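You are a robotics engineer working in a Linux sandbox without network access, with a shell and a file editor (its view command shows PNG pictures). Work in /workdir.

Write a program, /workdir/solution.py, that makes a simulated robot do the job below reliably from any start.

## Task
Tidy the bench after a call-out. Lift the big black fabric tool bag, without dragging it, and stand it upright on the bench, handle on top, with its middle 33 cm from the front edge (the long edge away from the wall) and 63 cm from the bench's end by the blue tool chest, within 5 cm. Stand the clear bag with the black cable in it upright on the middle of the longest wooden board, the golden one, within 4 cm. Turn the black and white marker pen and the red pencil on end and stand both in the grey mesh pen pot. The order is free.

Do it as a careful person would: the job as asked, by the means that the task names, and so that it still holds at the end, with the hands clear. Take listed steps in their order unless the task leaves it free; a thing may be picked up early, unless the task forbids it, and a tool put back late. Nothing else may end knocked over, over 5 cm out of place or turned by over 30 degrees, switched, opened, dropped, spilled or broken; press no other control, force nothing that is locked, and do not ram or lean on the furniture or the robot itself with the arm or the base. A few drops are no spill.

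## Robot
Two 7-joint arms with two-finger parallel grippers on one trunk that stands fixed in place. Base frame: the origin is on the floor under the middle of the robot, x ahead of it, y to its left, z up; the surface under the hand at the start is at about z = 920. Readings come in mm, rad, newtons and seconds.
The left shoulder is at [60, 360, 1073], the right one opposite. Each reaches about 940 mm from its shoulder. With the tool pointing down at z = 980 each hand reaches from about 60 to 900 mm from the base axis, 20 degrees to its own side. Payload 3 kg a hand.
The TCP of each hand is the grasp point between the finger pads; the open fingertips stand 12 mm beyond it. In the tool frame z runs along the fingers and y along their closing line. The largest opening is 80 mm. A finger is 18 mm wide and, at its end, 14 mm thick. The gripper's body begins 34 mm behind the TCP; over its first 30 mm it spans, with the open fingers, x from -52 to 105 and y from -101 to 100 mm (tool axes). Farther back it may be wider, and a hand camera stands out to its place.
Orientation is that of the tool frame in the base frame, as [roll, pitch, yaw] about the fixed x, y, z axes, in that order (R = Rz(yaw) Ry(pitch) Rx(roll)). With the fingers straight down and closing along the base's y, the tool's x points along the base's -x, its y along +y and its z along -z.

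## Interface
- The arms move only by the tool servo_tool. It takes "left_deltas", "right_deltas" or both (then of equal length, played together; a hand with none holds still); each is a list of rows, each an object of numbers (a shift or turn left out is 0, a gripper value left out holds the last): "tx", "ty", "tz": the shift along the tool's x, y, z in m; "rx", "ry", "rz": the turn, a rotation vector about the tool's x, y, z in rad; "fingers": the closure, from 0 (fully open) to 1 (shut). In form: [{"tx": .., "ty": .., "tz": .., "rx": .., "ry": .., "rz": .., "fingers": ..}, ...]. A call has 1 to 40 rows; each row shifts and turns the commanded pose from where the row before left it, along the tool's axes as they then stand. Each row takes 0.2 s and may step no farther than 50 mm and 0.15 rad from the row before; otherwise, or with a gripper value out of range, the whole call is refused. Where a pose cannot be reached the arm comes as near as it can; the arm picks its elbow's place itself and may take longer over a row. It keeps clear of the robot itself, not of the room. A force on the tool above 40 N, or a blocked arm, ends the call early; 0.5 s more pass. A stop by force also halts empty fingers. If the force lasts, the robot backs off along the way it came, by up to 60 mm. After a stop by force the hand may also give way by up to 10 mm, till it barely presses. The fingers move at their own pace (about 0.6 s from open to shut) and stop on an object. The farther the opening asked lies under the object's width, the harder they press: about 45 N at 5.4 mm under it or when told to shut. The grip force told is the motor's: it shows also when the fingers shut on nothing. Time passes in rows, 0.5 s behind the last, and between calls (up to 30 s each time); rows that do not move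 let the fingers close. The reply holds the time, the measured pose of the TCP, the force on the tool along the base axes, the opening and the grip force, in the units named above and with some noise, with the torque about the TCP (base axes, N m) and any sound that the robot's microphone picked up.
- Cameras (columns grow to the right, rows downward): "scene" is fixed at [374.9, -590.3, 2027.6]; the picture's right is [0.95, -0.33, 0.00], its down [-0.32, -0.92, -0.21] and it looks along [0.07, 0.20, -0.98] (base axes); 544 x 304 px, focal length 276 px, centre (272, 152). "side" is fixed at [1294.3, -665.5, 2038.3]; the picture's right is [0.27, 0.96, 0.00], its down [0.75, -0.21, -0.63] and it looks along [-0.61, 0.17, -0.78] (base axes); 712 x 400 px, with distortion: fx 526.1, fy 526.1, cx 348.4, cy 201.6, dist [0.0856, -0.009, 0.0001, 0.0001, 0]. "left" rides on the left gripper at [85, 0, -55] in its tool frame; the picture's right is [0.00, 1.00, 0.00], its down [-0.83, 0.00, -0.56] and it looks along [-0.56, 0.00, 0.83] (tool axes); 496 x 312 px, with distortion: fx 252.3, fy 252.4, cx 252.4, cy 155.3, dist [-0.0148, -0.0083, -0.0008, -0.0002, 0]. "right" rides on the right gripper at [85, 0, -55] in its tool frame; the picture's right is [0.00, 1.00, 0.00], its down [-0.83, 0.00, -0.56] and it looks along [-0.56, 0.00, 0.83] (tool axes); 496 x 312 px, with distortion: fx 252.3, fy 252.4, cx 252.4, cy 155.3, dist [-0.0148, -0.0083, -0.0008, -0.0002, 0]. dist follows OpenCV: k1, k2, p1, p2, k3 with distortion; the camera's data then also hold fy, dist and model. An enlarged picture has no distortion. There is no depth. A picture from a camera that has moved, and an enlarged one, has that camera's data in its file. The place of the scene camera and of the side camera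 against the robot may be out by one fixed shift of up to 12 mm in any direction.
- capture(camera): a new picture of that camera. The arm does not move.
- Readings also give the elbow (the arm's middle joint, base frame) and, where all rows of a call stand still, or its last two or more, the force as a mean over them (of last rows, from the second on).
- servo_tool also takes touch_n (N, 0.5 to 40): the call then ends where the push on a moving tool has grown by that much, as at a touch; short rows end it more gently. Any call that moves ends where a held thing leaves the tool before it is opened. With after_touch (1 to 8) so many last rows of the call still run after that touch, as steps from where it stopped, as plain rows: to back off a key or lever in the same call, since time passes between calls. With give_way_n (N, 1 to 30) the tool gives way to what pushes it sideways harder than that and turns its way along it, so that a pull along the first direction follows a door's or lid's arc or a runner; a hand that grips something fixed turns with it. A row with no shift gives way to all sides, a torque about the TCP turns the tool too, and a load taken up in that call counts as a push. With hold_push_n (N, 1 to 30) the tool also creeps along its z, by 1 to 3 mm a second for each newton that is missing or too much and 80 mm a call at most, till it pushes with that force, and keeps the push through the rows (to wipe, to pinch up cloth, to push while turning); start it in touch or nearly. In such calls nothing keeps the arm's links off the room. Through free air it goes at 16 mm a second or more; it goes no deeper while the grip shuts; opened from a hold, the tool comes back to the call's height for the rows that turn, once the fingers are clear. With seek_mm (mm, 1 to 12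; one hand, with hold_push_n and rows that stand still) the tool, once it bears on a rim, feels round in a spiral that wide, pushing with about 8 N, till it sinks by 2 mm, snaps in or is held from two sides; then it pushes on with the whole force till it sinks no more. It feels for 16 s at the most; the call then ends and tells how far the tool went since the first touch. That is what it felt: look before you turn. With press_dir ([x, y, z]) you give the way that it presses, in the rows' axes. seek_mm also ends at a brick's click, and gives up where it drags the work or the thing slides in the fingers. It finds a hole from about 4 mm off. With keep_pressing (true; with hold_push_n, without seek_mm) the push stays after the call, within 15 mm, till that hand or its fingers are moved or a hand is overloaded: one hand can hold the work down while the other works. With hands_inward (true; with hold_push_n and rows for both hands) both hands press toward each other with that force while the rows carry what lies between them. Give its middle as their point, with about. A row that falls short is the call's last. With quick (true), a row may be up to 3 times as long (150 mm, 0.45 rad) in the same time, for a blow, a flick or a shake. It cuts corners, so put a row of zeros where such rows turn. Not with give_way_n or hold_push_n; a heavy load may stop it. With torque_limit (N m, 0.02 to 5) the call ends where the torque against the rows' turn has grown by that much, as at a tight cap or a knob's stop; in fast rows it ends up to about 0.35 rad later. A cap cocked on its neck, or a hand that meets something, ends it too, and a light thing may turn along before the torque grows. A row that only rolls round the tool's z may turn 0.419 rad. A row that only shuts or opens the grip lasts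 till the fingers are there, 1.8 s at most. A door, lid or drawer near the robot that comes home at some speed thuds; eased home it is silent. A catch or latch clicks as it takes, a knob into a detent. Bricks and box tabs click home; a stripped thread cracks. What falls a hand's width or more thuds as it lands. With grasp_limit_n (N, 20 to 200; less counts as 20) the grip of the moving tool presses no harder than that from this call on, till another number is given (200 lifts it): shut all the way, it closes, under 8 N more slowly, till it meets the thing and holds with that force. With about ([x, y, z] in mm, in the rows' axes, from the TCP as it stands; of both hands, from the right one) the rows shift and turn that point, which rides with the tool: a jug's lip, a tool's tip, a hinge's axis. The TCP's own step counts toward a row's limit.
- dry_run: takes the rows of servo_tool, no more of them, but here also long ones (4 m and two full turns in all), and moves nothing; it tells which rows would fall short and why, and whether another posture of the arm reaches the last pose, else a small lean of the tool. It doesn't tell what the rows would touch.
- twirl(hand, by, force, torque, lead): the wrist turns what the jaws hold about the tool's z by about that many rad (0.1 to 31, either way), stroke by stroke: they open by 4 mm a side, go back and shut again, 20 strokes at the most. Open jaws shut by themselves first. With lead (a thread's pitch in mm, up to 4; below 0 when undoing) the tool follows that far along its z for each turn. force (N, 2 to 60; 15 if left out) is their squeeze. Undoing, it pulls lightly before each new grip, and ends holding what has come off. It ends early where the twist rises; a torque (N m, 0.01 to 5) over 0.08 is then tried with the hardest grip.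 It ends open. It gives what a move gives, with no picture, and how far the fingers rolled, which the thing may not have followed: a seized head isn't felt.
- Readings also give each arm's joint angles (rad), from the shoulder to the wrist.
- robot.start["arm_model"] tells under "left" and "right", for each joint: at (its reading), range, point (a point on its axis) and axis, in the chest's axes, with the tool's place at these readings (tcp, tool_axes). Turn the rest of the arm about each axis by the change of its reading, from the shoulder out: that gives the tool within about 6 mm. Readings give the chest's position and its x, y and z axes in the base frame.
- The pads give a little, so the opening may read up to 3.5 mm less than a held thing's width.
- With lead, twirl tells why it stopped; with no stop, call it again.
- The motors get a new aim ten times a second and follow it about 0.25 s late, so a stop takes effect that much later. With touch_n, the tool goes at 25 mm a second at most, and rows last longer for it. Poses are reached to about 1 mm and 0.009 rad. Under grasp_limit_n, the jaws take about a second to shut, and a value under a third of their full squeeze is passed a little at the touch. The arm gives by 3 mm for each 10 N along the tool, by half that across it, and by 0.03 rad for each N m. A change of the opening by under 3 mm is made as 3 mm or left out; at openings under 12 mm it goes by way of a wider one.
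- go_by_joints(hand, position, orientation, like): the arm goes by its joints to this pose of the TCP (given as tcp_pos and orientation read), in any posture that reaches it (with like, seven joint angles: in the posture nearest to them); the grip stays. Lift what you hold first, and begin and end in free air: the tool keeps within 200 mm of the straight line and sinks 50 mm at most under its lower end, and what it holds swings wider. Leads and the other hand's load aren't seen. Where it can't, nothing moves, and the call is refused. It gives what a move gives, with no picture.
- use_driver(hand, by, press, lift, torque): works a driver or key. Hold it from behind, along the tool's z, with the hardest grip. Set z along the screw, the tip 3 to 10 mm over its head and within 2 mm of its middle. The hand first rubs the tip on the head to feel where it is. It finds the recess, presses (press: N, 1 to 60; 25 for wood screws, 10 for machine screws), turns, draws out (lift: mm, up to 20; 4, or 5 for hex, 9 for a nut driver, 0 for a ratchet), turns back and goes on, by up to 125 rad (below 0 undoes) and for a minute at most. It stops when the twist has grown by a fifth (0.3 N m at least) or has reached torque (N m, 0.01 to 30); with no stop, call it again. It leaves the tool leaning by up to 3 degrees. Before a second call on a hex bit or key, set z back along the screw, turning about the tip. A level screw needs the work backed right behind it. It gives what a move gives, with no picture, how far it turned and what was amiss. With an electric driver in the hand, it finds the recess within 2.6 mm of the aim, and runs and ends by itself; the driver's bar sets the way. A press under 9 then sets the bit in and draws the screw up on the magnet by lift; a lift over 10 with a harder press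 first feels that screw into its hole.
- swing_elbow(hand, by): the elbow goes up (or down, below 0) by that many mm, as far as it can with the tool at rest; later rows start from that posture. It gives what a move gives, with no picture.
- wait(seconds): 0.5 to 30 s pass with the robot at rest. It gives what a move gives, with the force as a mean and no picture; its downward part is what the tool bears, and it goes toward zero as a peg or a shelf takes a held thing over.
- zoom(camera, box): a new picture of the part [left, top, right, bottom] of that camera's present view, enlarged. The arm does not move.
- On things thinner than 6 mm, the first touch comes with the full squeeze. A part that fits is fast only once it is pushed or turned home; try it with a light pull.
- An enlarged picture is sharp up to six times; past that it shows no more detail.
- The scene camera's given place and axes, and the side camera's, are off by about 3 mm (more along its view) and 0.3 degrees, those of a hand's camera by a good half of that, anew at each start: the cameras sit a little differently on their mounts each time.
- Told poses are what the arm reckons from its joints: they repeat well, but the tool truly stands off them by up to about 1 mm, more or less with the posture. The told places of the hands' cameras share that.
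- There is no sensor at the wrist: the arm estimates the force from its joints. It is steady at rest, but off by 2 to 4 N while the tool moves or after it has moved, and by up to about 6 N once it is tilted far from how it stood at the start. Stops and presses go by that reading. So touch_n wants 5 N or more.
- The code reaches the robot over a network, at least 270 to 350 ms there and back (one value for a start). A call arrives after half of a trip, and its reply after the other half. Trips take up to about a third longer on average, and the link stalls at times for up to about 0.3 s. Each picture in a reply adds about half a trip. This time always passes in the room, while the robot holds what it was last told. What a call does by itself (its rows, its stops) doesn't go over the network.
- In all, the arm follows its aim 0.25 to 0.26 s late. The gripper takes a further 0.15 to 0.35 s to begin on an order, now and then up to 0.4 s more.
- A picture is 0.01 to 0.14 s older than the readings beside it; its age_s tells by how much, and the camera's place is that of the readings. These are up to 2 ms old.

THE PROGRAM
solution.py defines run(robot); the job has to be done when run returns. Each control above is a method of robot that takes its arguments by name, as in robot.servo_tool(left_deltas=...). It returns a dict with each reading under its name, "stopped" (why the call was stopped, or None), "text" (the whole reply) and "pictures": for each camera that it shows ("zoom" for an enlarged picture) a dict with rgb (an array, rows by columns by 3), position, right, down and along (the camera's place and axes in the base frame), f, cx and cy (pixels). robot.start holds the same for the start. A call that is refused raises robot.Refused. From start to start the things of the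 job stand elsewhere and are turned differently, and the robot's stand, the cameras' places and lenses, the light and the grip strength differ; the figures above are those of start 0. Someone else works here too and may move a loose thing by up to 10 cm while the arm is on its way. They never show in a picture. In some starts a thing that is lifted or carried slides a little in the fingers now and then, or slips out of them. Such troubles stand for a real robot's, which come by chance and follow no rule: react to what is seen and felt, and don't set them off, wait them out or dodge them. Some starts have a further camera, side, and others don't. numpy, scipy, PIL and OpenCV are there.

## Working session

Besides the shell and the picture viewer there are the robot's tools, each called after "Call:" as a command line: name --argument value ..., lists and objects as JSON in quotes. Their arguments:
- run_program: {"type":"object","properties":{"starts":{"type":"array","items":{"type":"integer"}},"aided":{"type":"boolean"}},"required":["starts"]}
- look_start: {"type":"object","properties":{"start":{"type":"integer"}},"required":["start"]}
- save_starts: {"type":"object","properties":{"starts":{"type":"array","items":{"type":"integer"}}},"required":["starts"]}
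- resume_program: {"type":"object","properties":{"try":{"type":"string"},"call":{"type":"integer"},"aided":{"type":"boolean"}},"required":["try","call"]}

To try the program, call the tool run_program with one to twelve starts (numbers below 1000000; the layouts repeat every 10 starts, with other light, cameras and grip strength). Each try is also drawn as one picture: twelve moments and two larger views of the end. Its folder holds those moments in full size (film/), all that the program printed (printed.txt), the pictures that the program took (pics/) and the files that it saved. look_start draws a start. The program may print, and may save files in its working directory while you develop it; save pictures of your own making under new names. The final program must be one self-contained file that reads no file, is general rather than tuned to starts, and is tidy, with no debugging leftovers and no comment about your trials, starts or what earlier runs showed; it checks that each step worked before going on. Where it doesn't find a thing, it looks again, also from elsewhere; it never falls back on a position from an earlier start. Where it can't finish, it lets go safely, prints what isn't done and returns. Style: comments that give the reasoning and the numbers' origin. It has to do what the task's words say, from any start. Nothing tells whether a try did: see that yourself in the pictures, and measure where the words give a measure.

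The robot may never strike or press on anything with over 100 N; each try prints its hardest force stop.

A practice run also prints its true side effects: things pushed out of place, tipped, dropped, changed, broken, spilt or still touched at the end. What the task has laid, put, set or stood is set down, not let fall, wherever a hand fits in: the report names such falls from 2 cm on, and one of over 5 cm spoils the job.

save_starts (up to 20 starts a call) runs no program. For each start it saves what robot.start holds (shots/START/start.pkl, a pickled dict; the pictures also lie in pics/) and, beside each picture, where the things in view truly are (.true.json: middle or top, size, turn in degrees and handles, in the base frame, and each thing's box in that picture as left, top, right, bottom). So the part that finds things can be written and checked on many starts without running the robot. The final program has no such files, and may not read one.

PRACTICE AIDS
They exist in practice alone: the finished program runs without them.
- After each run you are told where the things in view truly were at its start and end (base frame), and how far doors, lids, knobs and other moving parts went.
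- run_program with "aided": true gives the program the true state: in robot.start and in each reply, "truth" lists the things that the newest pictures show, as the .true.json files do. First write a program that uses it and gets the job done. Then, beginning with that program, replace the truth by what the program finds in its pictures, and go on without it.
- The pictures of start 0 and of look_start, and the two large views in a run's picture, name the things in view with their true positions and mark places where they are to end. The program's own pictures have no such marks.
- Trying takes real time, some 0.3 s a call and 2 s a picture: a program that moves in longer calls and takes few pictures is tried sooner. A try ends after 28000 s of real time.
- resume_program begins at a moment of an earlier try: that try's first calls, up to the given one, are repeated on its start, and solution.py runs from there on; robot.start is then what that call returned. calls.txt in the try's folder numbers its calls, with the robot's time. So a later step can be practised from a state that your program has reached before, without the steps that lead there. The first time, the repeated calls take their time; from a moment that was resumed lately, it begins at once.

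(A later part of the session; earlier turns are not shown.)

```bash
cd /workdir; cat src/60_plans.py
```

```text
class Layout:
    """What is known of the bench and the things on it."""

    def __init__(self):
        self.bench = None
        self.places = {}        # bag, pouch, board, pot, and the pens that lie on the bench
        self.potted = {}        # the pens that stand in the pot: (foot, top)

    def put(self, name, place):
        """Gives a thing a new place; the pot takes the pens in it along."""
        if name == "pot" and name in self.places:
            shift = place.foot - self.places[name].foot
            self.potted = {pen: (low + shift, top + shift) for pen, (low, top) in self.potted.items()}
        self.places[name] = place

    def supposing(self, **places):
        """A copy with these things in other places."""
        layout = copy(self)
        layout.places = dict(self.places, **places)
        return layout

    def ground(self, name, point):
        """The point on the bench, or on the board, that the named thing would stand on there."""
        on_board = name != "board" and "board" in self.places and self.blocks_of(
            "board", self.places["board"])[0].distance(level(point) + BENCH_Z * UP) < 0
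        return level(point) + (BENCH_Z + BOARD_HEIGHT * on_board) * UP

    def blocks(self, without=(), floor=-20.0):
        """The room that is taken. The bench counts as floor mm high: more to keep over unknown clutter."""
        blocks = [Block(np.zeros(3), 0.0, (5000, 5000), BENCH_Z + floor)]
        if self.bench:
            # Bottles and tins stand along the wall, the tallest 280 mm high.
            blocks.append(Block(self.bench.point(1750, 0), bearing(self.bench.inward), (1000, 3000), BENCH_Z + 290))
        for name, place in self.places.items():
            if name not in without:
                blocks += self.blocks_of(name, place)
        return blocks

    def blocks_of(self, name, place):
        foot, yaw, z = place.foot, place.yaw, place.foot[2]
        if name == "bag":
            # It narrows towards the top.
            return [Block(foot, yaw, BAG_HALF, z + 130), Block(foot, yaw, (125, 105), z + BAG_BODY_HEIGHT),
                    Block(foot, yaw, (90, 65), z + BAG_HEIGHT)]
        if name == "pouch":
            reach = POUCH_HEIGHT / 2 * abs(np.sin(place.tilt[0]))
            return [Block(foot, yaw, (POUCH_HALF[0] + reach, POUCH_HALF[1]), z + POUCH_HEIGHT)]
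        if name == "board":
            return [Block(foot, yaw, BOARD_HALF, z + BOARD_HEIGHT)]
        if name == "pot":
            blocks = [Block(foot, 0.0, (0, 0), z + POT_HEIGHT, POT_RADIUS)]
            for low, top in self.potted.values():
                blocks += [Block(point, 0.0, (0, 0), point[2] + 3, 10) for point in np.linspace(low, top, 8)[5:]]
            return blocks
        length, radius = PENS[name]
        return [Block(foot, yaw, (length / 2, radius), z + 2 * radius)]


def box_points(half, heights):
    """Points at most 30 mm apart all over a footprint, at each of these heights."""
    xs, ys = (np.linspace(-size, size, int(size / 15) + 2) for size in half)
    return np.array(list(product(xs, ys, heights)))


def swept(frames):
    """Frames close together on the straight lines through these."""
    return np.array([frames[0]] + [frame for a, b in zip(frames, frames[1:]) for frame in between(a, b, 20, 0.15)])


def swept_room(frames, points, blocks):
    """The least room that points of a carried thing have while its frame goes through these frames."""
    return float(clearance(carried(swept(frames), points), 0.0, blocks).min())


def best_merit(plans):
    return max((plan.merit for plan in plans), default=-np.inf)


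def best_of_hands(body, options, blocks, opening):
    return sorted((plan for hand in HANDS for plan in body.plans(hand, options(hand), blocks, opening)),
                  key=lambda plan: -plan.merit)


BAG_CLEARANCE = 24.0        # the lowest edge is carried this high: over the boards, and no higher
BAG_OPENING = 44.0          # room for the handle, with the inner finger clear of the zip
BAG_ADVANCE = 54.0          # as it is set down, it rolls this far towards its handle's side


def bag_path(place, goal, grasp, detour):
    """The key frames of the tool and of the bag, from its place to the goal, given the grasp in the bag's frame.

    Pulled straight up, the bag would swing under its handle and so be dragged. The hand therefore
    rises inward and tips with it, such that the bag's middle goes straight up.
    """
    def hanging(foot, yaw):
        return Place(foot, yaw, (0.0, BAG_HANG), BAG_STANCE)

    tipped, landing = hanging(place.foot, place.yaw), hanging(goal.foot - BAG_ADVANCE * goal.frame[:3, 1], goal.yaw)
    midway = hanging((place.foot + landing.foot) / 2 + detour, (place.yaw + goal.yaw) / 2)
    bag = [*frames_at(np.linspace(place.row, tipped.row, 4), place.foot[2], BAG_STANCE),
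           *(shifted(each.frame, BAG_CLEARANCE * UP) for each in (tipped, midway, landing)), landing.frame, goal.frame]
    tool = [frame @ grasp for frame in bag]
    hover = shifted(tool[0], -80 * tool[0][:3, 2])
    away = shifted(tool[-1], -70 * tool[-1][:3, 2])
    return [hover] + tool + [away], bag


def bag_plans(body, layout):
    place, bench = layout.places["bag"], layout.bench
    tall = [block for block in layout.blocks(without=["bag"]) if block.top > BENCH_Z + BAG_CLEARANCE]
    flat = [block for name in ("board", *PENS) if name in layout.places
            for block in layout.blocks_of(name, layout.places[name])]
    outline = np.vstack([box_points(BAG_HALF, [0]), box_points((125, 105), [130])])
    begins_with = min(swept_room([place.frame], outline, tall), 25)
    square = place.yaw + wrap(bearing(bench.inward) - place.yaw, np.pi / 2)
    carries = []
    # At the goal a pale board lies 30 mm behind the bag, and a brush touches its corner. So it is stood
    # square to the bench, 16 mm forward and 16 mm away from the end: half of what the task allows.
    for quarters, swerve in product((0, 1, -1, 2, -2), (0, 70)):
        goal = Place(bench.point(BAG_FROM_FRONT - 16, BAG_FROM_END + 16), square + quarters * np.pi / 2)
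        detour = -swerve * bench.inward
        room = swept_room(bag_path(place, goal, np.eye(4), detour)[1], outline, tall)
        footing = float(clearance(carried(goal.frame, box_points(BAG_HALF, [0])), 0.0, flat))
        # The outline is a box round a crumpled shape, so as a last resort it may overlap other things a little.
        tight = room < min(begins_with - 3, 8) or footing < 0
        if min(room, footing) > -20:
            cost = 0.15 * abs(quarters) + swerve / 700 + max(begins_with - room, 0) / 40 + 0.7 * tight
            carries.append((cost, goal, detour))
    options = []
    # The fingers come down square to the handle's flats; the hand may lean along the bar for more reach.
    for lean, side, (cost, goal, detour) in product((0, 15, -15, 30, -30), (1, -1), carries):
        grasp = turned(pose(HANDLE, -UP, np.array([side, 0.0, 0.0])), [0, 1, 0], np.radians(lean), HANDLE)
        options.append((cost + abs(lean) / 200, bag_path(place, goal, grasp, detour)[0], goal))
    return best_of_hands(body, lambda hand: options, layout.blocks(without=["bag"], floor=150), BAG_OPENING)


POUCH_CLEARANCE = 10.0      # it is tall and narrow and would not stay upright after much of a fall
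POUCH_PINCH = 33.0          # this far under its top it is 72 mm thick, which leaves each open finger 4 mm
POUCH_SQUEEZE = 4.5         # this much under its thickness gives the full grip, and follows a slide of 8 mm
POUCH_BERTH = 70.0          # what is this near to its middle counts as under it
CLUTTER_FROM_FRONT = 468.0  # from here inward small things lie about, as low as the boards


def pouch_footing(layout, feet):
    """For points on the pouch's way: the height that it has to clear, and whether it could be stood there."""
    bench = layout.bench
    low = [block for block in layout.blocks(without=["pouch"], floor=0) if block.top <= BENCH_Z + BOARD_HEIGHT]
    clutter = bench.point(CLUTTER_FROM_FRONT + 500, 0)
    low.append(Block(clutter, bearing(bench.inward), (500, 3000), BENCH_Z + BOARD_HEIGHT))
    height = np.max([np.where(block.distance(level(feet)) < POUCH_BERTH, block.top, 0) for block in low], 0)
    on_board = layout.blocks_of("board", layout.places["board"])[0].distance(level(feet)) < -30
    return height, on_board | (height == BENCH_Z)


def pouch_legs(layout, frames, grasp):
    """The tool's way through these frames with the pouch as low as can be, in legs that end where it could be stood."""
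    way = frames[:1] + [frame for a, b in zip(frames, frames[1:]) for frame in between(a, b, 8, 0.05)]
    feet = (np.array(way) @ np.linalg.inv(grasp))[:, :3, 3]
    legs = [[]]
    for frame, foot, height, firm in zip(way, feet, *pouch_footing(layout, feet)):
        legs[-1].append(shifted(frame, (height + POUCH_CLEARANCE - foot[2]) * UP))
        if firm and len(legs[-1]) >= 3:
            legs.append([])
    return [np.array(leg) for leg in legs if leg]


def pouch_path(place, goal, grasp, via):
    """The key frames of the tool and of the pouch, from its place to the goal, given the grasp in its frame."""
    share = gap(place.foot, via) / (gap(place.foot, via) + gap(via, goal.foot) + 1e-6)
    midway = upright(via, place.yaw + np.clip(share, 0.3, 0.7) * (goal.yaw - place.yaw))
    pouch = [place.frame] + [shifted(frame, (goal.foot[2] + POUCH_CLEARANCE - frame[2, 3]) * UP)
                             for frame in (upright(place.foot, place.yaw), midway, goal.frame)] + [goal.frame]
    tool = [frame @ grasp for frame in pouch]
    # The last look is taken from above, along the pouch's width.
    out = heading(place.yaw) * np.sign(grasp[0, 0])
    hover = pose(place.foot + (POUCH_HEIGHT + 85) * UP + 45 * out, -UP - 0.2 * out, out)
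    near = shifted(tool[0], -(POUCH_PINCH + 12) / abs(grasp[2, 2]) * tool[0][:3, 2])
    away = shifted(tool[-1], -90 * tool[-1][:3, 2])
    return [hover, near] + tool + [away], pouch


def pouch_grasp(lean, side):
    """A grasp across the pouch's thickness; with lean > 0 the hand leans over to its camera's side.

    On a wedge only the pads' lowest points bear, and the pouch can swing about them: so they
    are put right above its middle. They go as deep as they can: should it slip, its top stays between them.
    """
    # The palm is 46 mm behind those points, and reaches 11 mm farther to the side.
    pinch = (POUCH_HEIGHT - min(POUCH_PINCH, 46 * np.cos(lean) - 11 * abs(np.sin(lean)) - 3)) * UP
    x = np.array([side, 0.0, 0.0])
    grasp = pose(pinch + PAD_REACH * UP - np.sign(lean) * PAD_HALF_WIDTH * x, -UP, x)
    return turned(grasp, [0, side, 0], lean, pinch)


def pouch_vias(layout):
    """Costs and turning points of ways to the board, cheapest first: short, and with firm footing for most of it."""
    start, end = layout.places["pouch"].foot, layout.places["board"].foot
    vias = (start + end) / 2 + grid((200, 200), 40).reshape(-1, 3)
    costs = np.zeros(len(vias))
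    for point in (start, end):
        firm = pouch_footing(layout, np.linspace(point, vias, 25))[1]
        costs += np.linalg.norm(level(vias - point), axis=1) * (1 + 2 * (1 - firm.mean(0))) / 1500
    return [(costs[at] - costs.min(), vias[at]) for at in np.argsort(costs) if layout.bench.depth(vias[at]) > 70]


def pouch_carries(layout, middle):
    """Cost, turn and turning point of ways that take the pouch to the board's middle, clear of the tall things."""
    place, vias, carries = layout.places["pouch"], pouch_vias(layout), []
    board = layout.blocks_of("board", layout.places["board"])[0]
    tall = [block for block in layout.blocks(without=["pouch"]) if block.top > BENCH_Z + BOARD_HEIGHT]
    outline = box_points(POUCH_HALF, [0, 120])
    needed = min(swept_room([place.frame], outline, tall) - 3, 20)
    for turn in np.radians(np.arange(-160, 161, 20)):
        for cost, via in vias:
            frames = pouch_path(place, Place(middle, place.yaw + turn), pouch_grasp(0.0, 1), via)[1]
            if swept_room(frames, outline, tall) > needed:
                # It best passes over the board's edge face first, since the fingers keep it from tipping
                # only that way. What counts is how far one end of its base is out while the other is in.
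                ends = board.distance(level(carried(swept(frames), [(-40, 0, 0), (40, 0, 0)])))
                overhang = np.where(ends.min(1) < 0, ends.max(1), 0).max()
                carries.append((cost + abs(turn) / 30 + 0.3 * (overhang / 70) ** 2 - 0.15, turn, via))
                break
    return carries


def pouch_plans(body, layout):
    place, board = layout.places["pouch"], layout.places["board"]
    middle = board.foot + BOARD_HEIGHT * UP
    carries = pouch_carries(layout, middle)

    def options(hand):
        found = []
        # For more reach the hand may lean, and stop a little short of the board's middle.
        homeward = unit(level(body.arms[hand].shoulder - board.foot))
        for (cost, turn, via), short, lean, side in product(carries, (0, 15), (0, 15, 25, 35, 42, -15, -25), (1, -1)):
            goal, grasp = Place(middle + short * homeward, place.yaw + turn), pouch_grasp(np.radians(lean), side)
            hover, near, *rest = pouch_path(place, goal, grasp, via)[0]
            cost += short / 100 + (lean / 70) ** 2 + 0.05 * (lean < 0)
            found.append((cost, [hover, near, *rest], grasp))
            if lean > 15:
                # Where the arm cannot get above the pouch, it is looked at along the fingers' way in.
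                found.append((cost + 0.2, [shifted(near, -70 * near[:3, 2]), near, *rest], grasp))
        return found

    return best_of_hands(body, options, layout.blocks(without=["pouch"], floor=120), FULL_OPENING)


PEN_OPENING = {"marker": 44.0, "pencil": 34.0}
PEN_WIDTH = {"marker": (13.0, 22.0), "pencil": (3.5, 10.0)}     # what the opening may read on it
PEN_OVERHANG = {"marker": 21.0, "pencil": 28.0}     # beyond the pads; the fingers then stay above the pot's rim
PEN_LIFT = 150.0                                    # from this high the camera sees as far as a pen may be moved
PEN_LEAN = np.radians(10)                           # a pen is stood leaning away from the hand
# Cost, slant (degrees) and side of the grasps; any more slant would put the hand's body on the bench.
PEN_GRASPS = [(0.0, 35, 1), (0.15, 22, 1), (0.2, 45, 1), (0.3, 20, -1), (0.35, 10, 1), (0.35, 8, -1), (0.45, -5, -1)]


def pen_grasp(name, slant, side, farther):
    """A grasp near the pen's -x end, in the frame of the lying pen, with the pads' corners 1 mm off the bench.

    The hand leans over that end by slant, so that it comes to the pot from above once the pen is on end.
    Its camera is over the pen (side 1) or beyond the end (side -1).
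    """
    height = PAD_REACH * np.cos(slant) + PAD_HALF_WIDTH * abs(np.sin(slant)) + 1.0
    return pose(np.array([PEN_OVERHANG[name] + farther - PENS[name][0] / 2, 0.0, height]),
                np.array([np.sin(slant), 0, -np.cos(slant)]), np.array([side, 0.0, 0.0]))


def pen_pick_path(place, end, grasp):
    """The tool's key frames for picking up a lying pen; with end 1 the grasp counts from its other end."""
    tool = upright(place.foot, place.yaw + end * np.pi) @ grasp
    return [shifted(tool, PEN_LIFT * UP), tool, shifted(tool, PEN_LIFT * UP)]


def pen_stand_path(name, pot, grasp, yaw, spot, side):
    """The tool's key frames for standing the held pen in the pot with its foot at spot, leaning towards yaw."""
    length, radius = PENS[name]
    ahead = heading(yaw)
    pen = pose(pot.foot + POT_FLOOR * UP + spot, -ahead * np.cos(PEN_LEAN) + UP * np.sin(PEN_LEAN), -UP)
    tool = pen @ shifted(grasp, [-length / 2, 0, -radius])
    above = shifted(tool, (POT_HEIGHT + 50) * UP)
    # The pot is looked at from one side, for the held pen hides the middle of the picture.
    back = -np.sign(grasp[0, 0]) * ahead
    look = pose(pot.foot + (POT_HEIGHT + length + 55) * UP + 45 * back + side * np.cross(UP, ahead), -UP, back)
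    away = shifted(tool, -60 * tool[:3, 2])
    return [look, above, tool, away, shifted(away, 110 * UP)]


def pen_spot(name, layout, yaw):
    """Where in the pot the pen's foot goes, and the room that the pen has on its way down there."""
    ahead, radius = heading(yaw), PENS[name][1]
    lean = (POT_HEIGHT - POT_FLOOR) * np.tan(PEN_LEAN)
    spots = np.array([(x, y, 0.0) for x, y in product(np.arange(-24, 25, 3.0), repeat=2)])
    # It comes straight down, so it takes up a strip from its foot to where it will pass the rim.
    strips = spots[:, None] + np.linspace(0, lean, 4)[:, None] * ahead
    room = (POT_RADIUS - 3 - radius - np.linalg.norm(strips, axis=-1)).min(1)
    for other, (low, top) in layout.potted.items():
        shadow = level(np.linspace(low, top, 20) - layout.places["pot"].foot)
        apart = np.linalg.norm(strips[:, :, None] - shadow, axis=-1).min((1, 2))
        room = np.minimum(room, apart - radius - PENS[other][1] + 4)
    return spots[np.argmax(room)], room.max()


def pen_stand_plans(body, layout, name, hand, grasp):
    pot, balls = layout.blocks_of("pot", layout.places["pot"]), hand_balls(PEN_OPENING[name])
    options = []
    for yaw in np.radians(np.arange(0, 360, 15)):
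        spot, room = pen_spot(name, layout, yaw)
        for side in (75, -75):
            frames = pen_stand_path(name, layout.places["pot"], grasp, yaw, spot, side)
            if clearance(carried(frames[2], balls[:, :3]), balls[:, 3], pot[:1]) > 2:
                options.append((max(14 - room, 0) / 30, frames, None))
    # The hand is meant to come near the pot's rim, so the pot counts as lower when plans are rated.
    for block in pot:
        block.top -= 18
    return body.plans(hand, options, layout.blocks(without=[name, "pot"], floor=50) + pot, PEN_OPENING[name])


def pen_plans(body, layout, name):
    """Plans for picking up a pen, each with a grasp that also lets that hand stand it in the pot."""
    lying = layout.places[name]
    options = []
    # The pencil is long enough to be held farther from its end.
    for end, (cost, slant, side), farther in product((0, 1), PEN_GRASPS, (0, 25) if name == "pencil" else (0,)):
        grasp = pen_grasp(name, np.radians(slant), side, farther)
        options.append((cost + farther / 200, pen_pick_path(lying, end, grasp), (end, grasp, None)))
    picks = [plan for hand in HANDS for plan in
             body.plans(hand, options, layout.blocks(without=[name], floor=-22), PEN_OPENING[name])]
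    plans, stands = [], {}
    for plan in sorted(picks, key=lambda plan: -plan.merit):
        key = plan.hand, plan.detail[1].tobytes()
        if key not in stands:
            if len(stands) >= 3 and any(plan.merit < better.merit + 0.1 for better in plans):
                continue
            stands[key] = pen_stand_plans(body, layout, name, plan.hand, plan.detail[1])
        merits = [stand.merit - 0.03 * np.linalg.norm(stand.first - plan.last) for stand in stands[key]]
        if merits:
            plan.merit -= max(0.9 - max(merits), 0)
            plans.append(plan)
    return plans


def pen_shift_goals(body, layout, name):
    """Free places near a lying pen, the roomiest first."""
    lying, (length, radius) = layout.places[name], PENS[name]
    others = [block for block in layout.blocks(without=[name]) if block.top > BENCH_Z]
    outline, lifted = box_points((length / 2, radius), [0]), shifted(lying.frame, PEN_LIFT * UP)
    needed = min(swept_room([lifted], outline, others) - 3, 10)
    goals = []
    for shift, turn in product(grid((180, 180), 60).reshape(-1, 3), np.radians([0, 45, -45, 90, -90])):
        goal = Place(level(lying.foot + shift) + BENCH_Z * UP, lying.yaw + turn)
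        points = carried(goal.frame, outline)
        depths = layout.bench.depth(points)
        if (40 < depths.min() and depths.max() < CLUTTER_FROM_FRONT - 40 and clearance(points, 0.0, others) > 30
                and swept_room([lifted, shifted(goal.frame, PEN_LIFT * UP)], outline, others) > needed):
            # What counts is the room at the height of the hand's body.
            room = float(clearance(points + 110 * UP, 0.0, others + [arm.column for arm in body.arms.values()]))
            goals.append((np.linalg.norm(shift) / 1000 + abs(turn) / 15 - min(room, 180) / 300, goal))
    return [goal for _, goal in sorted(goals, key=lambda pair: pair[0])]


def pen_shift_plans(body, layout, name):
    """Plans for taking a pen anywhere along its length, and laying it where it can then be taken by its end."""
    options, to_middle = [], PENS[name][0] / 2 - PEN_OVERHANG[name]
    for goal in pen_shift_goals(body, layout, name)[:24:3]:
        merit = best_merit(pen_plans(body, layout.supposing(**{name: goal}), name))
        if merit < 0.3:
            continue
        for end, slant, side, farther in product((0, 1), (0, 20, 40), (1, -1), (0, to_middle / 2, to_middle)):
            grasp = pen_grasp(name, np.radians(slant), side, farther)
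            path = pen_pick_path(layout.places[name], end, grasp) + pen_pick_path(goal, end, grasp)
            # It counts for 0.7 less than the plan that it makes room for, since the pen is handled twice.
            options.append((0.7 + (1 - merit) + 0.1 * (side < 0), path, (end, grasp, goal)))
    return best_of_hands(body, lambda hand: options, layout.blocks(without=[name], floor=-22), PEN_OPENING[name])
```

```bash
cd /workdir; cat src/65_views.py src/68_eyes.py
```

```text
def camera_pose(target, side, tilt, distance, spin=0.0):
    """The tool's frame when its camera looks at the target from the bearing side, tilt off the vertical.

    With no spin the fingers point as steeply down as they can; spin turns the picture about its middle.
    """
    along = -np.cos(tilt) * UP - np.sin(tilt) * heading(side)
    down = np.sin(tilt) * UP - np.cos(tilt) * heading(side)
    frame = pose(np.zeros(3), np.cos(CAMERA_SLANT) * along - np.sin(CAMERA_SLANT) * down, -along)
    frame = turned(frame, along, spin, np.zeros(3))
    return shifted(frame, target - distance * along - frame[:3, :3] @ CAMERA_IN_TOOL)


def view_plans(body, layout, name, target, sides, tilt, distance):
    """Plans for looking at the named thing from one of these sides; flatter and from farther off if need be."""
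    hiding = [block for block in layout.blocks(without=[name]) if block.top > BENCH_Z + 50]
    options = []
    for side, (flatter, farther) in product(sides, ((0, 1), (-0.25, 1), (0.2, 1.3), (0.4, 1.7))):
        sight = np.cos(tilt + flatter) * UP + np.sin(tilt + flatter) * heading(side)
        # What stands in the line of sight, before the thing or behind it, takes away from its outline.
        line = target + np.linspace((BENCH_Z - target[2]) / sight[2], distance, 20)[:, None] * sight
        cost = max(60 - clearance(line, 0.0, hiding), 0) / 200 + abs(flatter) / 2 + (farther - 1) / 2
        options += [(cost + abs(spin) / 15, [camera_pose(target, side, tilt + flatter, distance * farther, spin)], side)
                    for spin in np.radians([0, 60, -60, 120, -120, 180])]
    plans = best_of_hands(body, lambda hand: options, layout.blocks(floor=BAG_HEIGHT), FULL_OPENING)
    # The arm that is out is preferred, for a change of arms takes time.
    return [replace(plan, merit=plan.merit - 0.1 * (plan.hand in body.parked)) for plan in plans]


def fan_plans(body, hand, outward):
    """Plans for an overview from 530 mm above the bench, turned outward from straight ahead by this angle."""
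    yaw = outward if hand == "left" else -outward
    target = level(body.arms[hand].shoulder) + 560 * heading(yaw) + BENCH_Z * UP
    options = [(0.0, [camera_pose(target, yaw + np.pi, np.radians(24), 580)], None)]
    return body.plans(hand, options, [], FULL_OPENING)
class Eyes:
    """Finds the bench and the things on it, and keeps the layout up to date."""

    def __init__(self, body, layout):
        self.body, self.layout = body, layout
        self.cameras = list(body.robot.start["pictures"])
        self.overview = []      # views of all the bench; they are dropped when something has moved

    def picture(self, camera):
        picture = self.body.robot.capture(camera=camera)["pictures"][camera]
        return View(picture, self.body.opening(camera) if camera in HANDS else None)

    def unhidden(self, name, views):
        """The views without what the other tall things take up in them."""
        hulls = []
        for other, place in self.layout.places.items():
            if other != name and other in ("bag", "pouch", "pot"):
                corners = LOOKS[other].corners
                hulls.append(carried(place.frame, corners + 0.15 * (corners - corners.mean(0))))
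        return [view.without(hulls) for view in views]

    def look_at(self, name, target, count, tilt, distance, sides=np.radians(np.arange(0, 360, 30))):
        """Up to count views of the target, from sides that lie well apart."""
        views = []
        while len(views) < count:
            plan = self.body.begin(
                lambda: view_plans(self.body, self.layout, name, target, sides, np.radians(tilt), distance))
            if plan is None:
                break
            views.append(self.picture(plan.hand))
            sides = [side for side in sides if abs(wrap(side - plan.detail)) > 1.0]
        return views

    def survey(self):
        """Takes a new overview: by all cameras while the arms are parked, and then a fan of views by each hand."""
        for hand in sorted(HANDS, key=lambda hand: -abs(self.body.frame(hand)[1, 3])):
            self.body.parking[hand] = fan_plans(self.body, hand, np.radians(75))[0].first
            self.body.park(hand)
        self.overview = [self.picture(camera) for camera in self.cameras]
        for hand, outward in product(HANDS, np.radians([25, -25])):
            if self.body.begin(lambda: fan_plans(self.body, hand, outward)):
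                self.overview.append(self.picture(hand))

    def sweep(self):
        """Adds views from right above the work area to the overview, for what hides behind the bag."""
        for from_end, from_front in product((450, 750, 1050, 1350), (150, 500)):
            self.overview += self.look_at(None, self.layout.bench.point(from_front, from_end), 1, 15, 480)

    def find_bench(self):
        """Measures the front edge and the end. The bag is the thing to start from: big, and black on the wood."""
        self.survey()
        in_reach = Block(np.array([620.0, 0.0, BENCH_Z]), 0.0, (500, 1100), BENCH_Z + BAG_HEIGHT)
        for bag in search(LOOKS["bag"], self.overview, in_reach):
            self.layout.places["bag"] = bag
            bench, agreed = front_edge(self.unhidden(None, self.overview), bag.foot)
            if agreed > 0.2:
                break
        else:
            raise Trouble("the bench's front edge is not to be seen")
        for looks in range(4):
            bench, agreed = bench_end([view for view in self.unhidden(None, self.overview) if view.on_hand], bench)
            if agreed > 0.4 and looks:
                self.layout.bench = bench
                return
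            # A close look at the corner; where none was seen, farther and farther to the left.
            from_end = 60 if agreed > 0.4 else -bench.corner @ bench.along - 500 - 300 * looks
            self.overview += self.look_at(None, bench.point(150, from_end), 1, 25, 520, [bearing(bench.along)])
        raise Trouble("the bench's end is not to be seen")

    def examine(self, name, guess, extra=0):
        """Looks closely at the guess; if the thing is there, it goes into the layout, and the views are returned."""
        look = LOOKS[name]
        count, tilt, distance = look.close
        middle = guess.foot + look.corners[:, 2].max() / 2 * UP
        views = self.look_at(name, middle, count + extra, tilt, distance)
        if self.overview:
            self.overview += views
        views = self.unhidden(name, views)
        for fit in search(look, views, guess.surroundings)[:1] if views else []:
            ground = self.layout.ground(name, fit.foot)
            if ground[2] != fit.foot[2]:
                fit = best_turn(look, Place(ground, fit.yaw), views)
            if look.leans:
                fit = upright_or_leaning(look, fit, views)
            if fit.score >= look.enough:
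                self.layout.put(name, fit)
                return views
        return None

    def find_again(self, name):
        """Looks closely where a thing was last; if it is not there, it is struck from the layout."""
        if name not in self.layout.places:
            return None
        # It may have been moved between two of the views, so a second set is taken.
        for extra in (0, 1):
            views = self.examine(name, self.layout.places[name], extra)
            if views:
                return views
        del self.layout.places[name]
        self.overview = []
        return None

    def find_anywhere(self, name):
        """Looks closely at the likeliest places, in ever more views of the bench."""
        for more_views in (None if self.overview else self.survey, self.sweep):
            if more_views:
                more_views()
            for guess in search(LOOKS[name], self.unhidden(name, self.overview), self.layout.bench.work_area):
                views = self.examine(name, guess)
                if views:
                    return views
        self.overview = []
        raise NoWay(f"the {name} is not to be seen")

    def find_in_pot(self, name):
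        """Returns whether this pen stands in the pot, and if so, notes how."""
        views = self.find_again("pot") or self.find_anywhere("pot")
        pot = self.layout.places["pot"]
        ends, agreed = pen_in_pot(name, pot, views)
        if agreed < ENOUGH_IN_POT[name]:
            # It may point right at the camera, so it is looked for from lower down, too.
            views = self.look_at("pot", pot.foot + POT_HEIGHT * UP, 3, 45, 350)
            ends, agreed = pen_in_pot(name, pot, self.unhidden("pot", views))
        self.layout.potted.pop(name, None)
        if agreed >= ENOUGH_IN_POT[name]:
            self.layout.potted[name] = ends
        return agreed >= ENOUGH_IN_POT[name]

    def locate(self, name):
        """Brings a thing's entry in the layout up to date. A pen may lie on the bench or stand in the pot."""
        if name in self.layout.potted:
            found = self.find_in_pot(name)
        else:
            # Once things have moved, a pen that is missing may well have slipped into the pot.
            found = self.find_again(name) or (name in PENS and not self.overview and self.find_in_pot(name))
        if not found:
            self.find_anywhere(name)

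    def glance(self, hand, name):
        """Where one picture shows a thing, at or near its known place; None if it does not show it."""
        look, last = LOOKS[name], self.layout.places[name]
        held = [centre + side * radius * way for *centre, radius in self.body.load[hand]
                for side, way in product((1, -1), np.eye(3))]
        view = self.picture(hand).without([carried(self.body.frame(hand), held)] if held else [])
        views = self.unhidden(name, [view])
        seen = refined(look, last, views, 4)
        # Someone else may have moved it by up to 100 mm.
        for other in search(look, views, last.surroundings):
            if 12 < gap(other.foot, last.foot) < 125 and other.score > max(seen.score + 0.04, look.enough):
                seen = other
        # The hand hides a part of it, so less is asked of a thing that is where it was.
        return seen if seen.score >= 0.7 * look.enough else None
```

```bash
cd /workdir; cat src/70_job.py
```

```text
class Job:
    """The four steps. Each is checked afterwards, and may be tried again from whatever state it has left."""

    def __init__(self, robot):
        self.layout = Layout()
        self.body = Body(robot, self.layout)
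        self.eyes = Eyes(self.body, self.layout)
        self.unsure = set(LOOKS)        # the things that have to be looked at before their places are used
        self.least_merit = 0.3          # poorer plans wait for the second round, in case another step makes room
        self.board_doubted = False

    # ---- what the steps share

    def make_sure(self, *names):
        for name in names:
            if name in self.unsure:
                self.eyes.locate(name)
                self.unsure.discard(name)

    def begin(self, name, planner):
        """Takes a hand to the start of the planner's best plan."""
        plan = self.body.begin(planner)
        if plan is None:
            raise NoWay(f"no way to handle the {name} was found")
        self.body.tried.append(plan)
        self.body.glide(plan.hand, plan.frames[:1])
        return plan

    def good(self, plans):
        return [plan for plan in plans if plan.merit >= self.least_merit]

    def last_look(self, hand, name):
        """Checks that nobody has moved a thing since it was placed, and returns its place as seen now."""
        known, seen = self.layout.places[name], self.eyes.glance(hand, name)
        if seen is None or gap(seen.foot, known.foot) > 12 or abs(wrap(seen.yaw - known.yaw)) > 0.25:
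            raise Trouble(f"the {name} is no longer where it was seen")
        return seen

    def take(self, hand, name, least, most, opening=0, force=60):
        """Shuts the fingers, and checks by their opening that they have the right thing."""
        width = self.body.grip(hand, opening, grasp_limit_n=force)
        if not least < width < most:
            raise Trouble(f"the fingers shut to {width:.0f} mm, which is not the {name}")
        self.body.holding = hand
        return width

    def release(self, hand, opening, away):
        """Opens the fingers and draws them off towards the frame away, without taking anything along."""
        body = self.body
        body.holding, body.load[hand] = None, np.empty((0, 4))
        body.grip(hand, opening)
        for _ in range(5):
            start = body.frame(hand)
            if not body.feel(hand, [shifted(start, 35 * unit((away - start)[:3, 3]))], step=5, touch_n=8):
                body.feel(hand, [away], step=12)
                return
            # Something has caught on a finger: go back, give way to the side, and open wider.
            body.feel(hand, [shifted(start, 6 * unit(level(body.force(hand)) + 1e-6))], step=3)
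            body.grip(hand, min(body.opening(hand) + 12, FULL_OPENING))
        raise Caught(f"the {hand} hand is caught")

    # ---- the tool bag

    def move_bag(self):
        body = self.body
        self.make_sure("bag")
        plan = self.begin("bag", lambda: self.good(bag_plans(body, self.layout)))
        hand, (hover, hold, *lifting, midway, over, _, standing, away) = plan.hand, plan.frames
        body.grip(hand, BAG_OPENING)
        self.last_look(hand, "bag")
        tare = body.force(hand)
        try:
            body.glide(hand, [shifted(hold, -35 * hold[:3, 2])], step=10, touch_n=10)
            body.glide(hand, [hold], step=4, touch_n=10)
            self.take(hand, "bag's handle", HANDLE_THICKNESS - 5, HANDLE_THICKNESS + 5)
            body.glide(hand, lifting, step=4, turn=0.03)
            weight = body.weigh(hand) + tare[2]
            if abs(weight - BAG_WEIGHT) > 9:
                raise Trouble(f"the hand bears {weight:.0f} N, which is not the hanging bag")
            body.glide(hand, [midway, over], step=8, turn=0.04)
            self.layout.places["bag"] = plan.detail
        finally:
            with suppress(Trouble):
                if body.holding and body.force(hand)[2] - tare[2] < -12:
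                    self.stand_bag(hand, np.linalg.inv(over) @ standing, tare)
            frame = body.frame(hand)
            self.release(hand, BAG_OPENING + 10, shifted(frame, -70 * frame[:3, 2]))

    def stand_bag(self, hand, untipping, tare):
        """Sets the hanging bag down: on to its low edge, and then over on that edge till it stands flat.

        untipping turns the tool from how it carries the bag to how it holds it standing. The bag is soft,
        so the way is felt: the hand keeps half of the weight, and yields to the side.
        """
        body = self.body
        standing = body.frame(hand) @ untipping
        out = unit(level(standing[:3, 1])) * np.sign(body.frame(hand)[2, 1])
        # A slide in the fingers feels like a touch, too; but then the hand still bears all the weight.
        for _ in range(3):
            body.feel(hand, [shifted(body.frame(hand), -(BAG_CLEARANCE + 25) * UP)], step=1.4, touch_n=5)
            if tare[2] - body.force(hand)[2] < BAG_WEIGHT - 3:
                break
        touched = body.frame(hand)[:3, 3]
        for _ in range(16):
            frame, force = body.frame(hand), body.force(hand) - tare
            height = frame[2, 3] - BENCH_Z
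            flat = height < HANDLE[2] + 2 or (height < HANDLE[2] + 14 and force @ out < -4.5)
            if flat or (frame[:3, 3] - touched) @ out > 100:
                break
            # The handle goes round the edge, which is 295 mm from it.
            ahead = unit(height * out - np.sqrt(max(295 ** 2 - height ** 2, 90 ** 2)) * UP)
            step = (8 * ahead + np.clip(0.2 * (force[2] + BAG_WEIGHT / 2), -3, 3) * UP
                    + np.clip(0.5 * force @ out, -3, 3) * out)
            frame[:3, :3] = between(frame, standing, np.inf, 0.03)[0][:3, :3]
            step[2] = max(step[2], HANDLE[2] + 1 - height)
            if body.feel(hand, [shifted(frame, step)], step=4):
                break
        for _ in range(6):
            force = body.force(hand) - tare
            if -force[2] < 3 and abs(force @ out) < 4:
                break
            body.feel(hand, [shifted(body.frame(hand), 0.2 * force[2] * UP + 0.3 * (force @ out) * out)], step=2)

    # ---- the pouch

    def take_pouch(self, hand, least):
        """Takes the wedge gently. The fingers stop just under its thickness, or they might shoot it out."""
        width = self.take(hand, "pouch", least, FULL_OPENING - 2, opening=least - POUCH_SQUEEZE, force=20)
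        return self.body.grip(hand, width - POUCH_SQUEEZE)

    def move_pouch(self):
        body, layout = self.body, self.layout
        self.make_sure("board", "pouch")
        plan = self.begin("pouch", lambda: self.good(pouch_plans(body, layout)))
        hand, grasp, (_, near, hold, lifted, midway, over, _, _) = plan.hand, plan.detail, plan.frames

        def place_below():
            held = body.frame(hand) @ np.linalg.inv(grasp)
            return Place(layout.ground("pouch", held[:3, 3]), bearing(held[:3, 0]))

        def slide():
            """How far it has slid down in the fingers, told by the wedge's taper. The hand rises by as much."""
            return max(width - body.opening(hand), 0) / POUCH_TAPER

        self.last_look(hand, "pouch")
        escape = []     # after trouble, the way to where it can be stood
        try:
            body.glide(hand, [near], step=12, touch_n=8)
            self.last_look(hand, "pouch")
            body.glide(hand, [hold], step=4, touch_n=6)
            width = self.take_pouch(hand, POUCH_TOP + 5)
            for leg in pouch_legs(layout, [lifted, midway, over], grasp):
                if slide() > POUCH_CLEARANCE / 2:
                    raise Trouble("the pouch is sliding out of the fingers")
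                escape = [body.frame(hand)]
                body.glide(hand, shifted(leg, slide() * UP), step=10, turn=0.06)
                escape = []
            layout.places["pouch"] = place_below()
            # The pouch hides much of the board, so this glance may be mistaken, and is heeded only once.
            board = None if self.board_doubted else self.eyes.glance(hand, "board")
            if board and gap(board.foot, layout.places["board"].foot) > 30:
                self.board_doubted, escape = True, [midway, lifted]
                raise Trouble("the board is no longer where it was seen")
        finally:
            with suppress(Trouble):
                if escape and not body.holding and not pouch_footing(layout, place_below().foot)[1]:
                    # If it has not dropped all the way, it rests on an edge, and would topple if it were let go.
                    self.take_pouch(hand, width - POUCH_TAPER * (BOARD_HEIGHT + 3))
                    reached = np.argmin([gap(frame[:3, 3], body.frame(hand)[:3, 3]) for frame in leg])
                    escape = shifted(leg[reached:], slide() * UP)
                if body.holding:
                    body.feel(hand, escape, step=10, turn=0.06)
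                    body.feel(hand, [shifted(place_below().frame @ grasp, -6 * UP)], step=1.5, touch_n=5)
            layout.places["pouch"], frame = place_below(), body.frame(hand)
            self.release(hand, FULL_OPENING, shifted(frame, -90 * frame[:3, 2]))

    # ---- the pens

    def pot_pen(self, name):
        """Picks up a pen and stands it in the pot; or, if it lies too awkwardly for that, lays it elsewhere."""
        body, layout = self.body, self.layout

        def planner():
            plans = pen_plans(body, layout, name)
            if self.least_merit < 0 and best_merit(plans) < 0:
                plans += pen_shift_plans(body, layout, name)
            return self.good(plans)

        self.make_sure("pot", name)
        plan = self.begin(name, planner)
        hand, (end, grasp, elsewhere) = plan.hand, plan.detail
        lying, grasp = self.pick_pen(hand, name, end, grasp)
        picked = body.posture(hand)
        if elsewhere:
            self.lay_pen(hand, name, elsewhere, end, grasp)
            return
        try:
            self.stand_pen(hand, name, grasp)
        except Trouble:
            if body.holding:
                self.attempt(body.travel, hand, picked)
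            self.lay_pen(hand, name, lying, end, grasp)
            raise

    def pick_pen(self, hand, name, end, grasp):
        """Takes a pen from above, looking twice on the way down; returns where it lay, and how it is held."""
        body, layout = self.body, self.layout
        body.grip(hand, PEN_OPENING[name])
        try:
            for height, step in ((35, 15), (0, 2.5)):
                lying = layout.places[name] = self.last_look(hand, name)
                _, hold, lifted = pen_pick_path(lying, end, grasp)
                body.feel(hand, [shifted(hold, height * UP)], step=step, touch_n=8)
                if body.frame(hand)[2, 3] > hold[2, 3] + height + 3:
                    raise Trouble(f"the hand does not get down to the {name}")
            self.take(hand, name, *PEN_WIDTH[name])
            grasp = grasp @ np.linalg.inv(hold) @ body.frame(hand)
            body.glide(hand, [lifted], step=12)
        except Trouble:
            self.release(hand, PEN_OPENING[name], shifted(body.frame(hand), 120 * UP))
            raise
        del layout.places[name]
        return lying, grasp

    def lay_pen(self, hand, name, place, end, grasp):
        """Lays the pen down there, if it is still in the hand, and lets go."""
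        body, layout = self.body, self.layout
        hover, hold, _ = pen_pick_path(place, end, grasp)
        with suppress(Trouble):
            if body.holding:
                body.feel(hand, [hover], step=12, turn=0.06)
                body.feel(hand, [shifted(hold, 35 * UP)], step=12, touch_n=8)
                body.feel(hand, [hold], step=2.5, touch_n=8)
        below = place.foot + body.frame(hand)[:3, 3] - hold[:3, 3]
        layout.places[name] = Place(layout.ground(name, below), place.yaw)
        self.release(hand, PEN_OPENING[name], shifted(body.frame(hand), 100 * UP))

    def stand_pen(self, hand, name, grasp):
        """Stands the held pen in the pot."""
        body, layout = self.body, self.layout
        length, radius = PENS[name]
        doubted = False
        for _ in range(4):
            axis = carried(np.linalg.inv(grasp), np.linspace((-length / 2, 0, radius), (length / 2, 0, radius), 8))
            body.load[hand] = np.column_stack([axis, np.full(len(axis), radius + 5)])
            plan = self.begin(name, lambda: pen_stand_plans(body, layout, name, hand, grasp))
            known, pot = layout.places["pot"], self.eyes.glance(hand, "pot")
            if pot is None:
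                raise Trouble("the pot is no longer where it was seen")
            layout.put("pot", pot)
            if gap(pot.foot, known.foot) > 15:
                continue
            look, above, inside, away, up = shifted(plan.frames, pot.foot - known.foot)
            # With the fingers 180 mm above the bench the camera has the pot in view once more.
            half_in = shifted(inside, (BENCH_Z + 180 - inside[2, 3]) * UP)
            body.glide(hand, [above], step=15, turn=0.07)
            stopped = body.feel(hand, [half_in], step=5, touch_n=6)
            seen = pot if doubted else self.eyes.glance(hand, "pot")
            doubted = True
            if not stopped and seen and gap(seen.foot, pot.foot) < 20:
                body.feel(hand, [shifted(inside, 14 * UP)], step=5, touch_n=6)
                body.feel(hand, [shifted(inside, -10 * UP)], step=1.5, touch_n=5)
                if body.frame(hand)[2, 3] < inside[2, 3] + 18 and body.opening(hand) > PEN_WIDTH[name][0]:
                    layout.potted[name] = tuple(carried(body.frame(hand), axis[[-1, 0]]))
                    self.release(hand, PEN_OPENING[name], away)
                    body.feel(hand, [up])
                    return
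            body.glide(hand, [above], step=10)
        raise Trouble(f"the {name} does not go into the pot")

    # ---- the whole job

    def undone(self):
        """What is left to do, going by the last looks."""
        places, bench = self.layout.places, self.layout.bench

        def stands(name, goal, tolerance):
            return gap(places[name].foot, goal) < tolerance - SIGHT_ERROR and not any(places[name].tilt)

        done = set(self.layout.potted) - self.unsure
        if "bag" not in self.unsure and stands("bag", bench.point(BAG_FROM_FRONT, BAG_FROM_END), BAG_TOLERANCE):
            done.add("bag")
        if not {"pouch", "board"} & self.unsure and stands("pouch", places["board"].foot, POUCH_TOLERANCE):
            done.add("pouch")
        return [name for name in ("bag", "pouch", *PENS) if name not in done]

    def order(self):
        """The bags go first, for they stand in the pens' way; but not if they would hem a pen in at their goals."""
        undone, bench, places = self.undone(), self.layout.bench, self.layout.places
        if self.unsure or not {"bag", "pouch"} & set(undone):
            return undone
        later = self.layout.supposing(bag=Place(bench.point(BAG_FROM_FRONT, BAG_FROM_END), bearing(bench.inward)),
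                                      pouch=Place(places["board"].foot + BOARD_HEIGHT * UP))
        early = [name for name in undone if name in PENS and best_merit(pen_plans(self.body, self.layout, name))
                 > best_merit(pen_plans(self.body, later, name)) + 0.3]
        return sorted(undone, key=lambda name: name not in early)

    def attempt(self, action, *arguments):
        """Runs an action, and returns the trouble that it met, if any."""
        try:
            action(*arguments)
        except Trouble as trouble:
            print(f"Trouble: {trouble}")
            return trouble
        return None

    def look_over(self, *names):
        """Looks at these things anew."""
        self.unsure.update(names)
        for name in names:
            self.attempt(self.make_sure, name)

    def step(self, name):
        """Tries a step till the pictures show that it is done, four times at the most."""
        action = {"bag": self.move_bag, "pouch": self.move_pouch}.get(name, lambda: self.pot_pen(name))
        for _ in range(4):
            trouble = self.attempt(action)
            for hand in HANDS:
                if self.body.opening(hand) < FULL_OPENING - 4:
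                    self.body.grip(hand, FULL_OPENING)
            if isinstance(trouble, NoWay):
                return
            self.eyes.overview = []
            self.look_over(*{"bag": ["bag"], "pouch": ["board", "pouch"]}.get(
                name, [name] if name in self.layout.potted else ["pot", name]))
            if name not in self.undone() or name in self.unsure:
                return

    def work(self):
        for _ in range(3):
            if not self.attempt(self.eyes.find_bench):
                break
        else:
            return
        self.look_over(*LOOKS)
        for _ in range(3):
            for name in self.order():
                self.step(name)
            self.least_merit = -np.inf
            # A later step, or someone else, may have undone an earlier one.
            self.look_over("bag", "board", "pouch", *PENS)
            if not self.undone():
                break
        for hand in HANDS:
            self.attempt(self.body.park, hand)


def run(robot):
    job = Job(robot)
    try:
        job.work()
    except Caught as trouble:
        print(f"Stopped: {trouble}")
    undone = job.undone()
    print(f"Not done: {', '.join(undone)}" if undone else "All is done.")
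```

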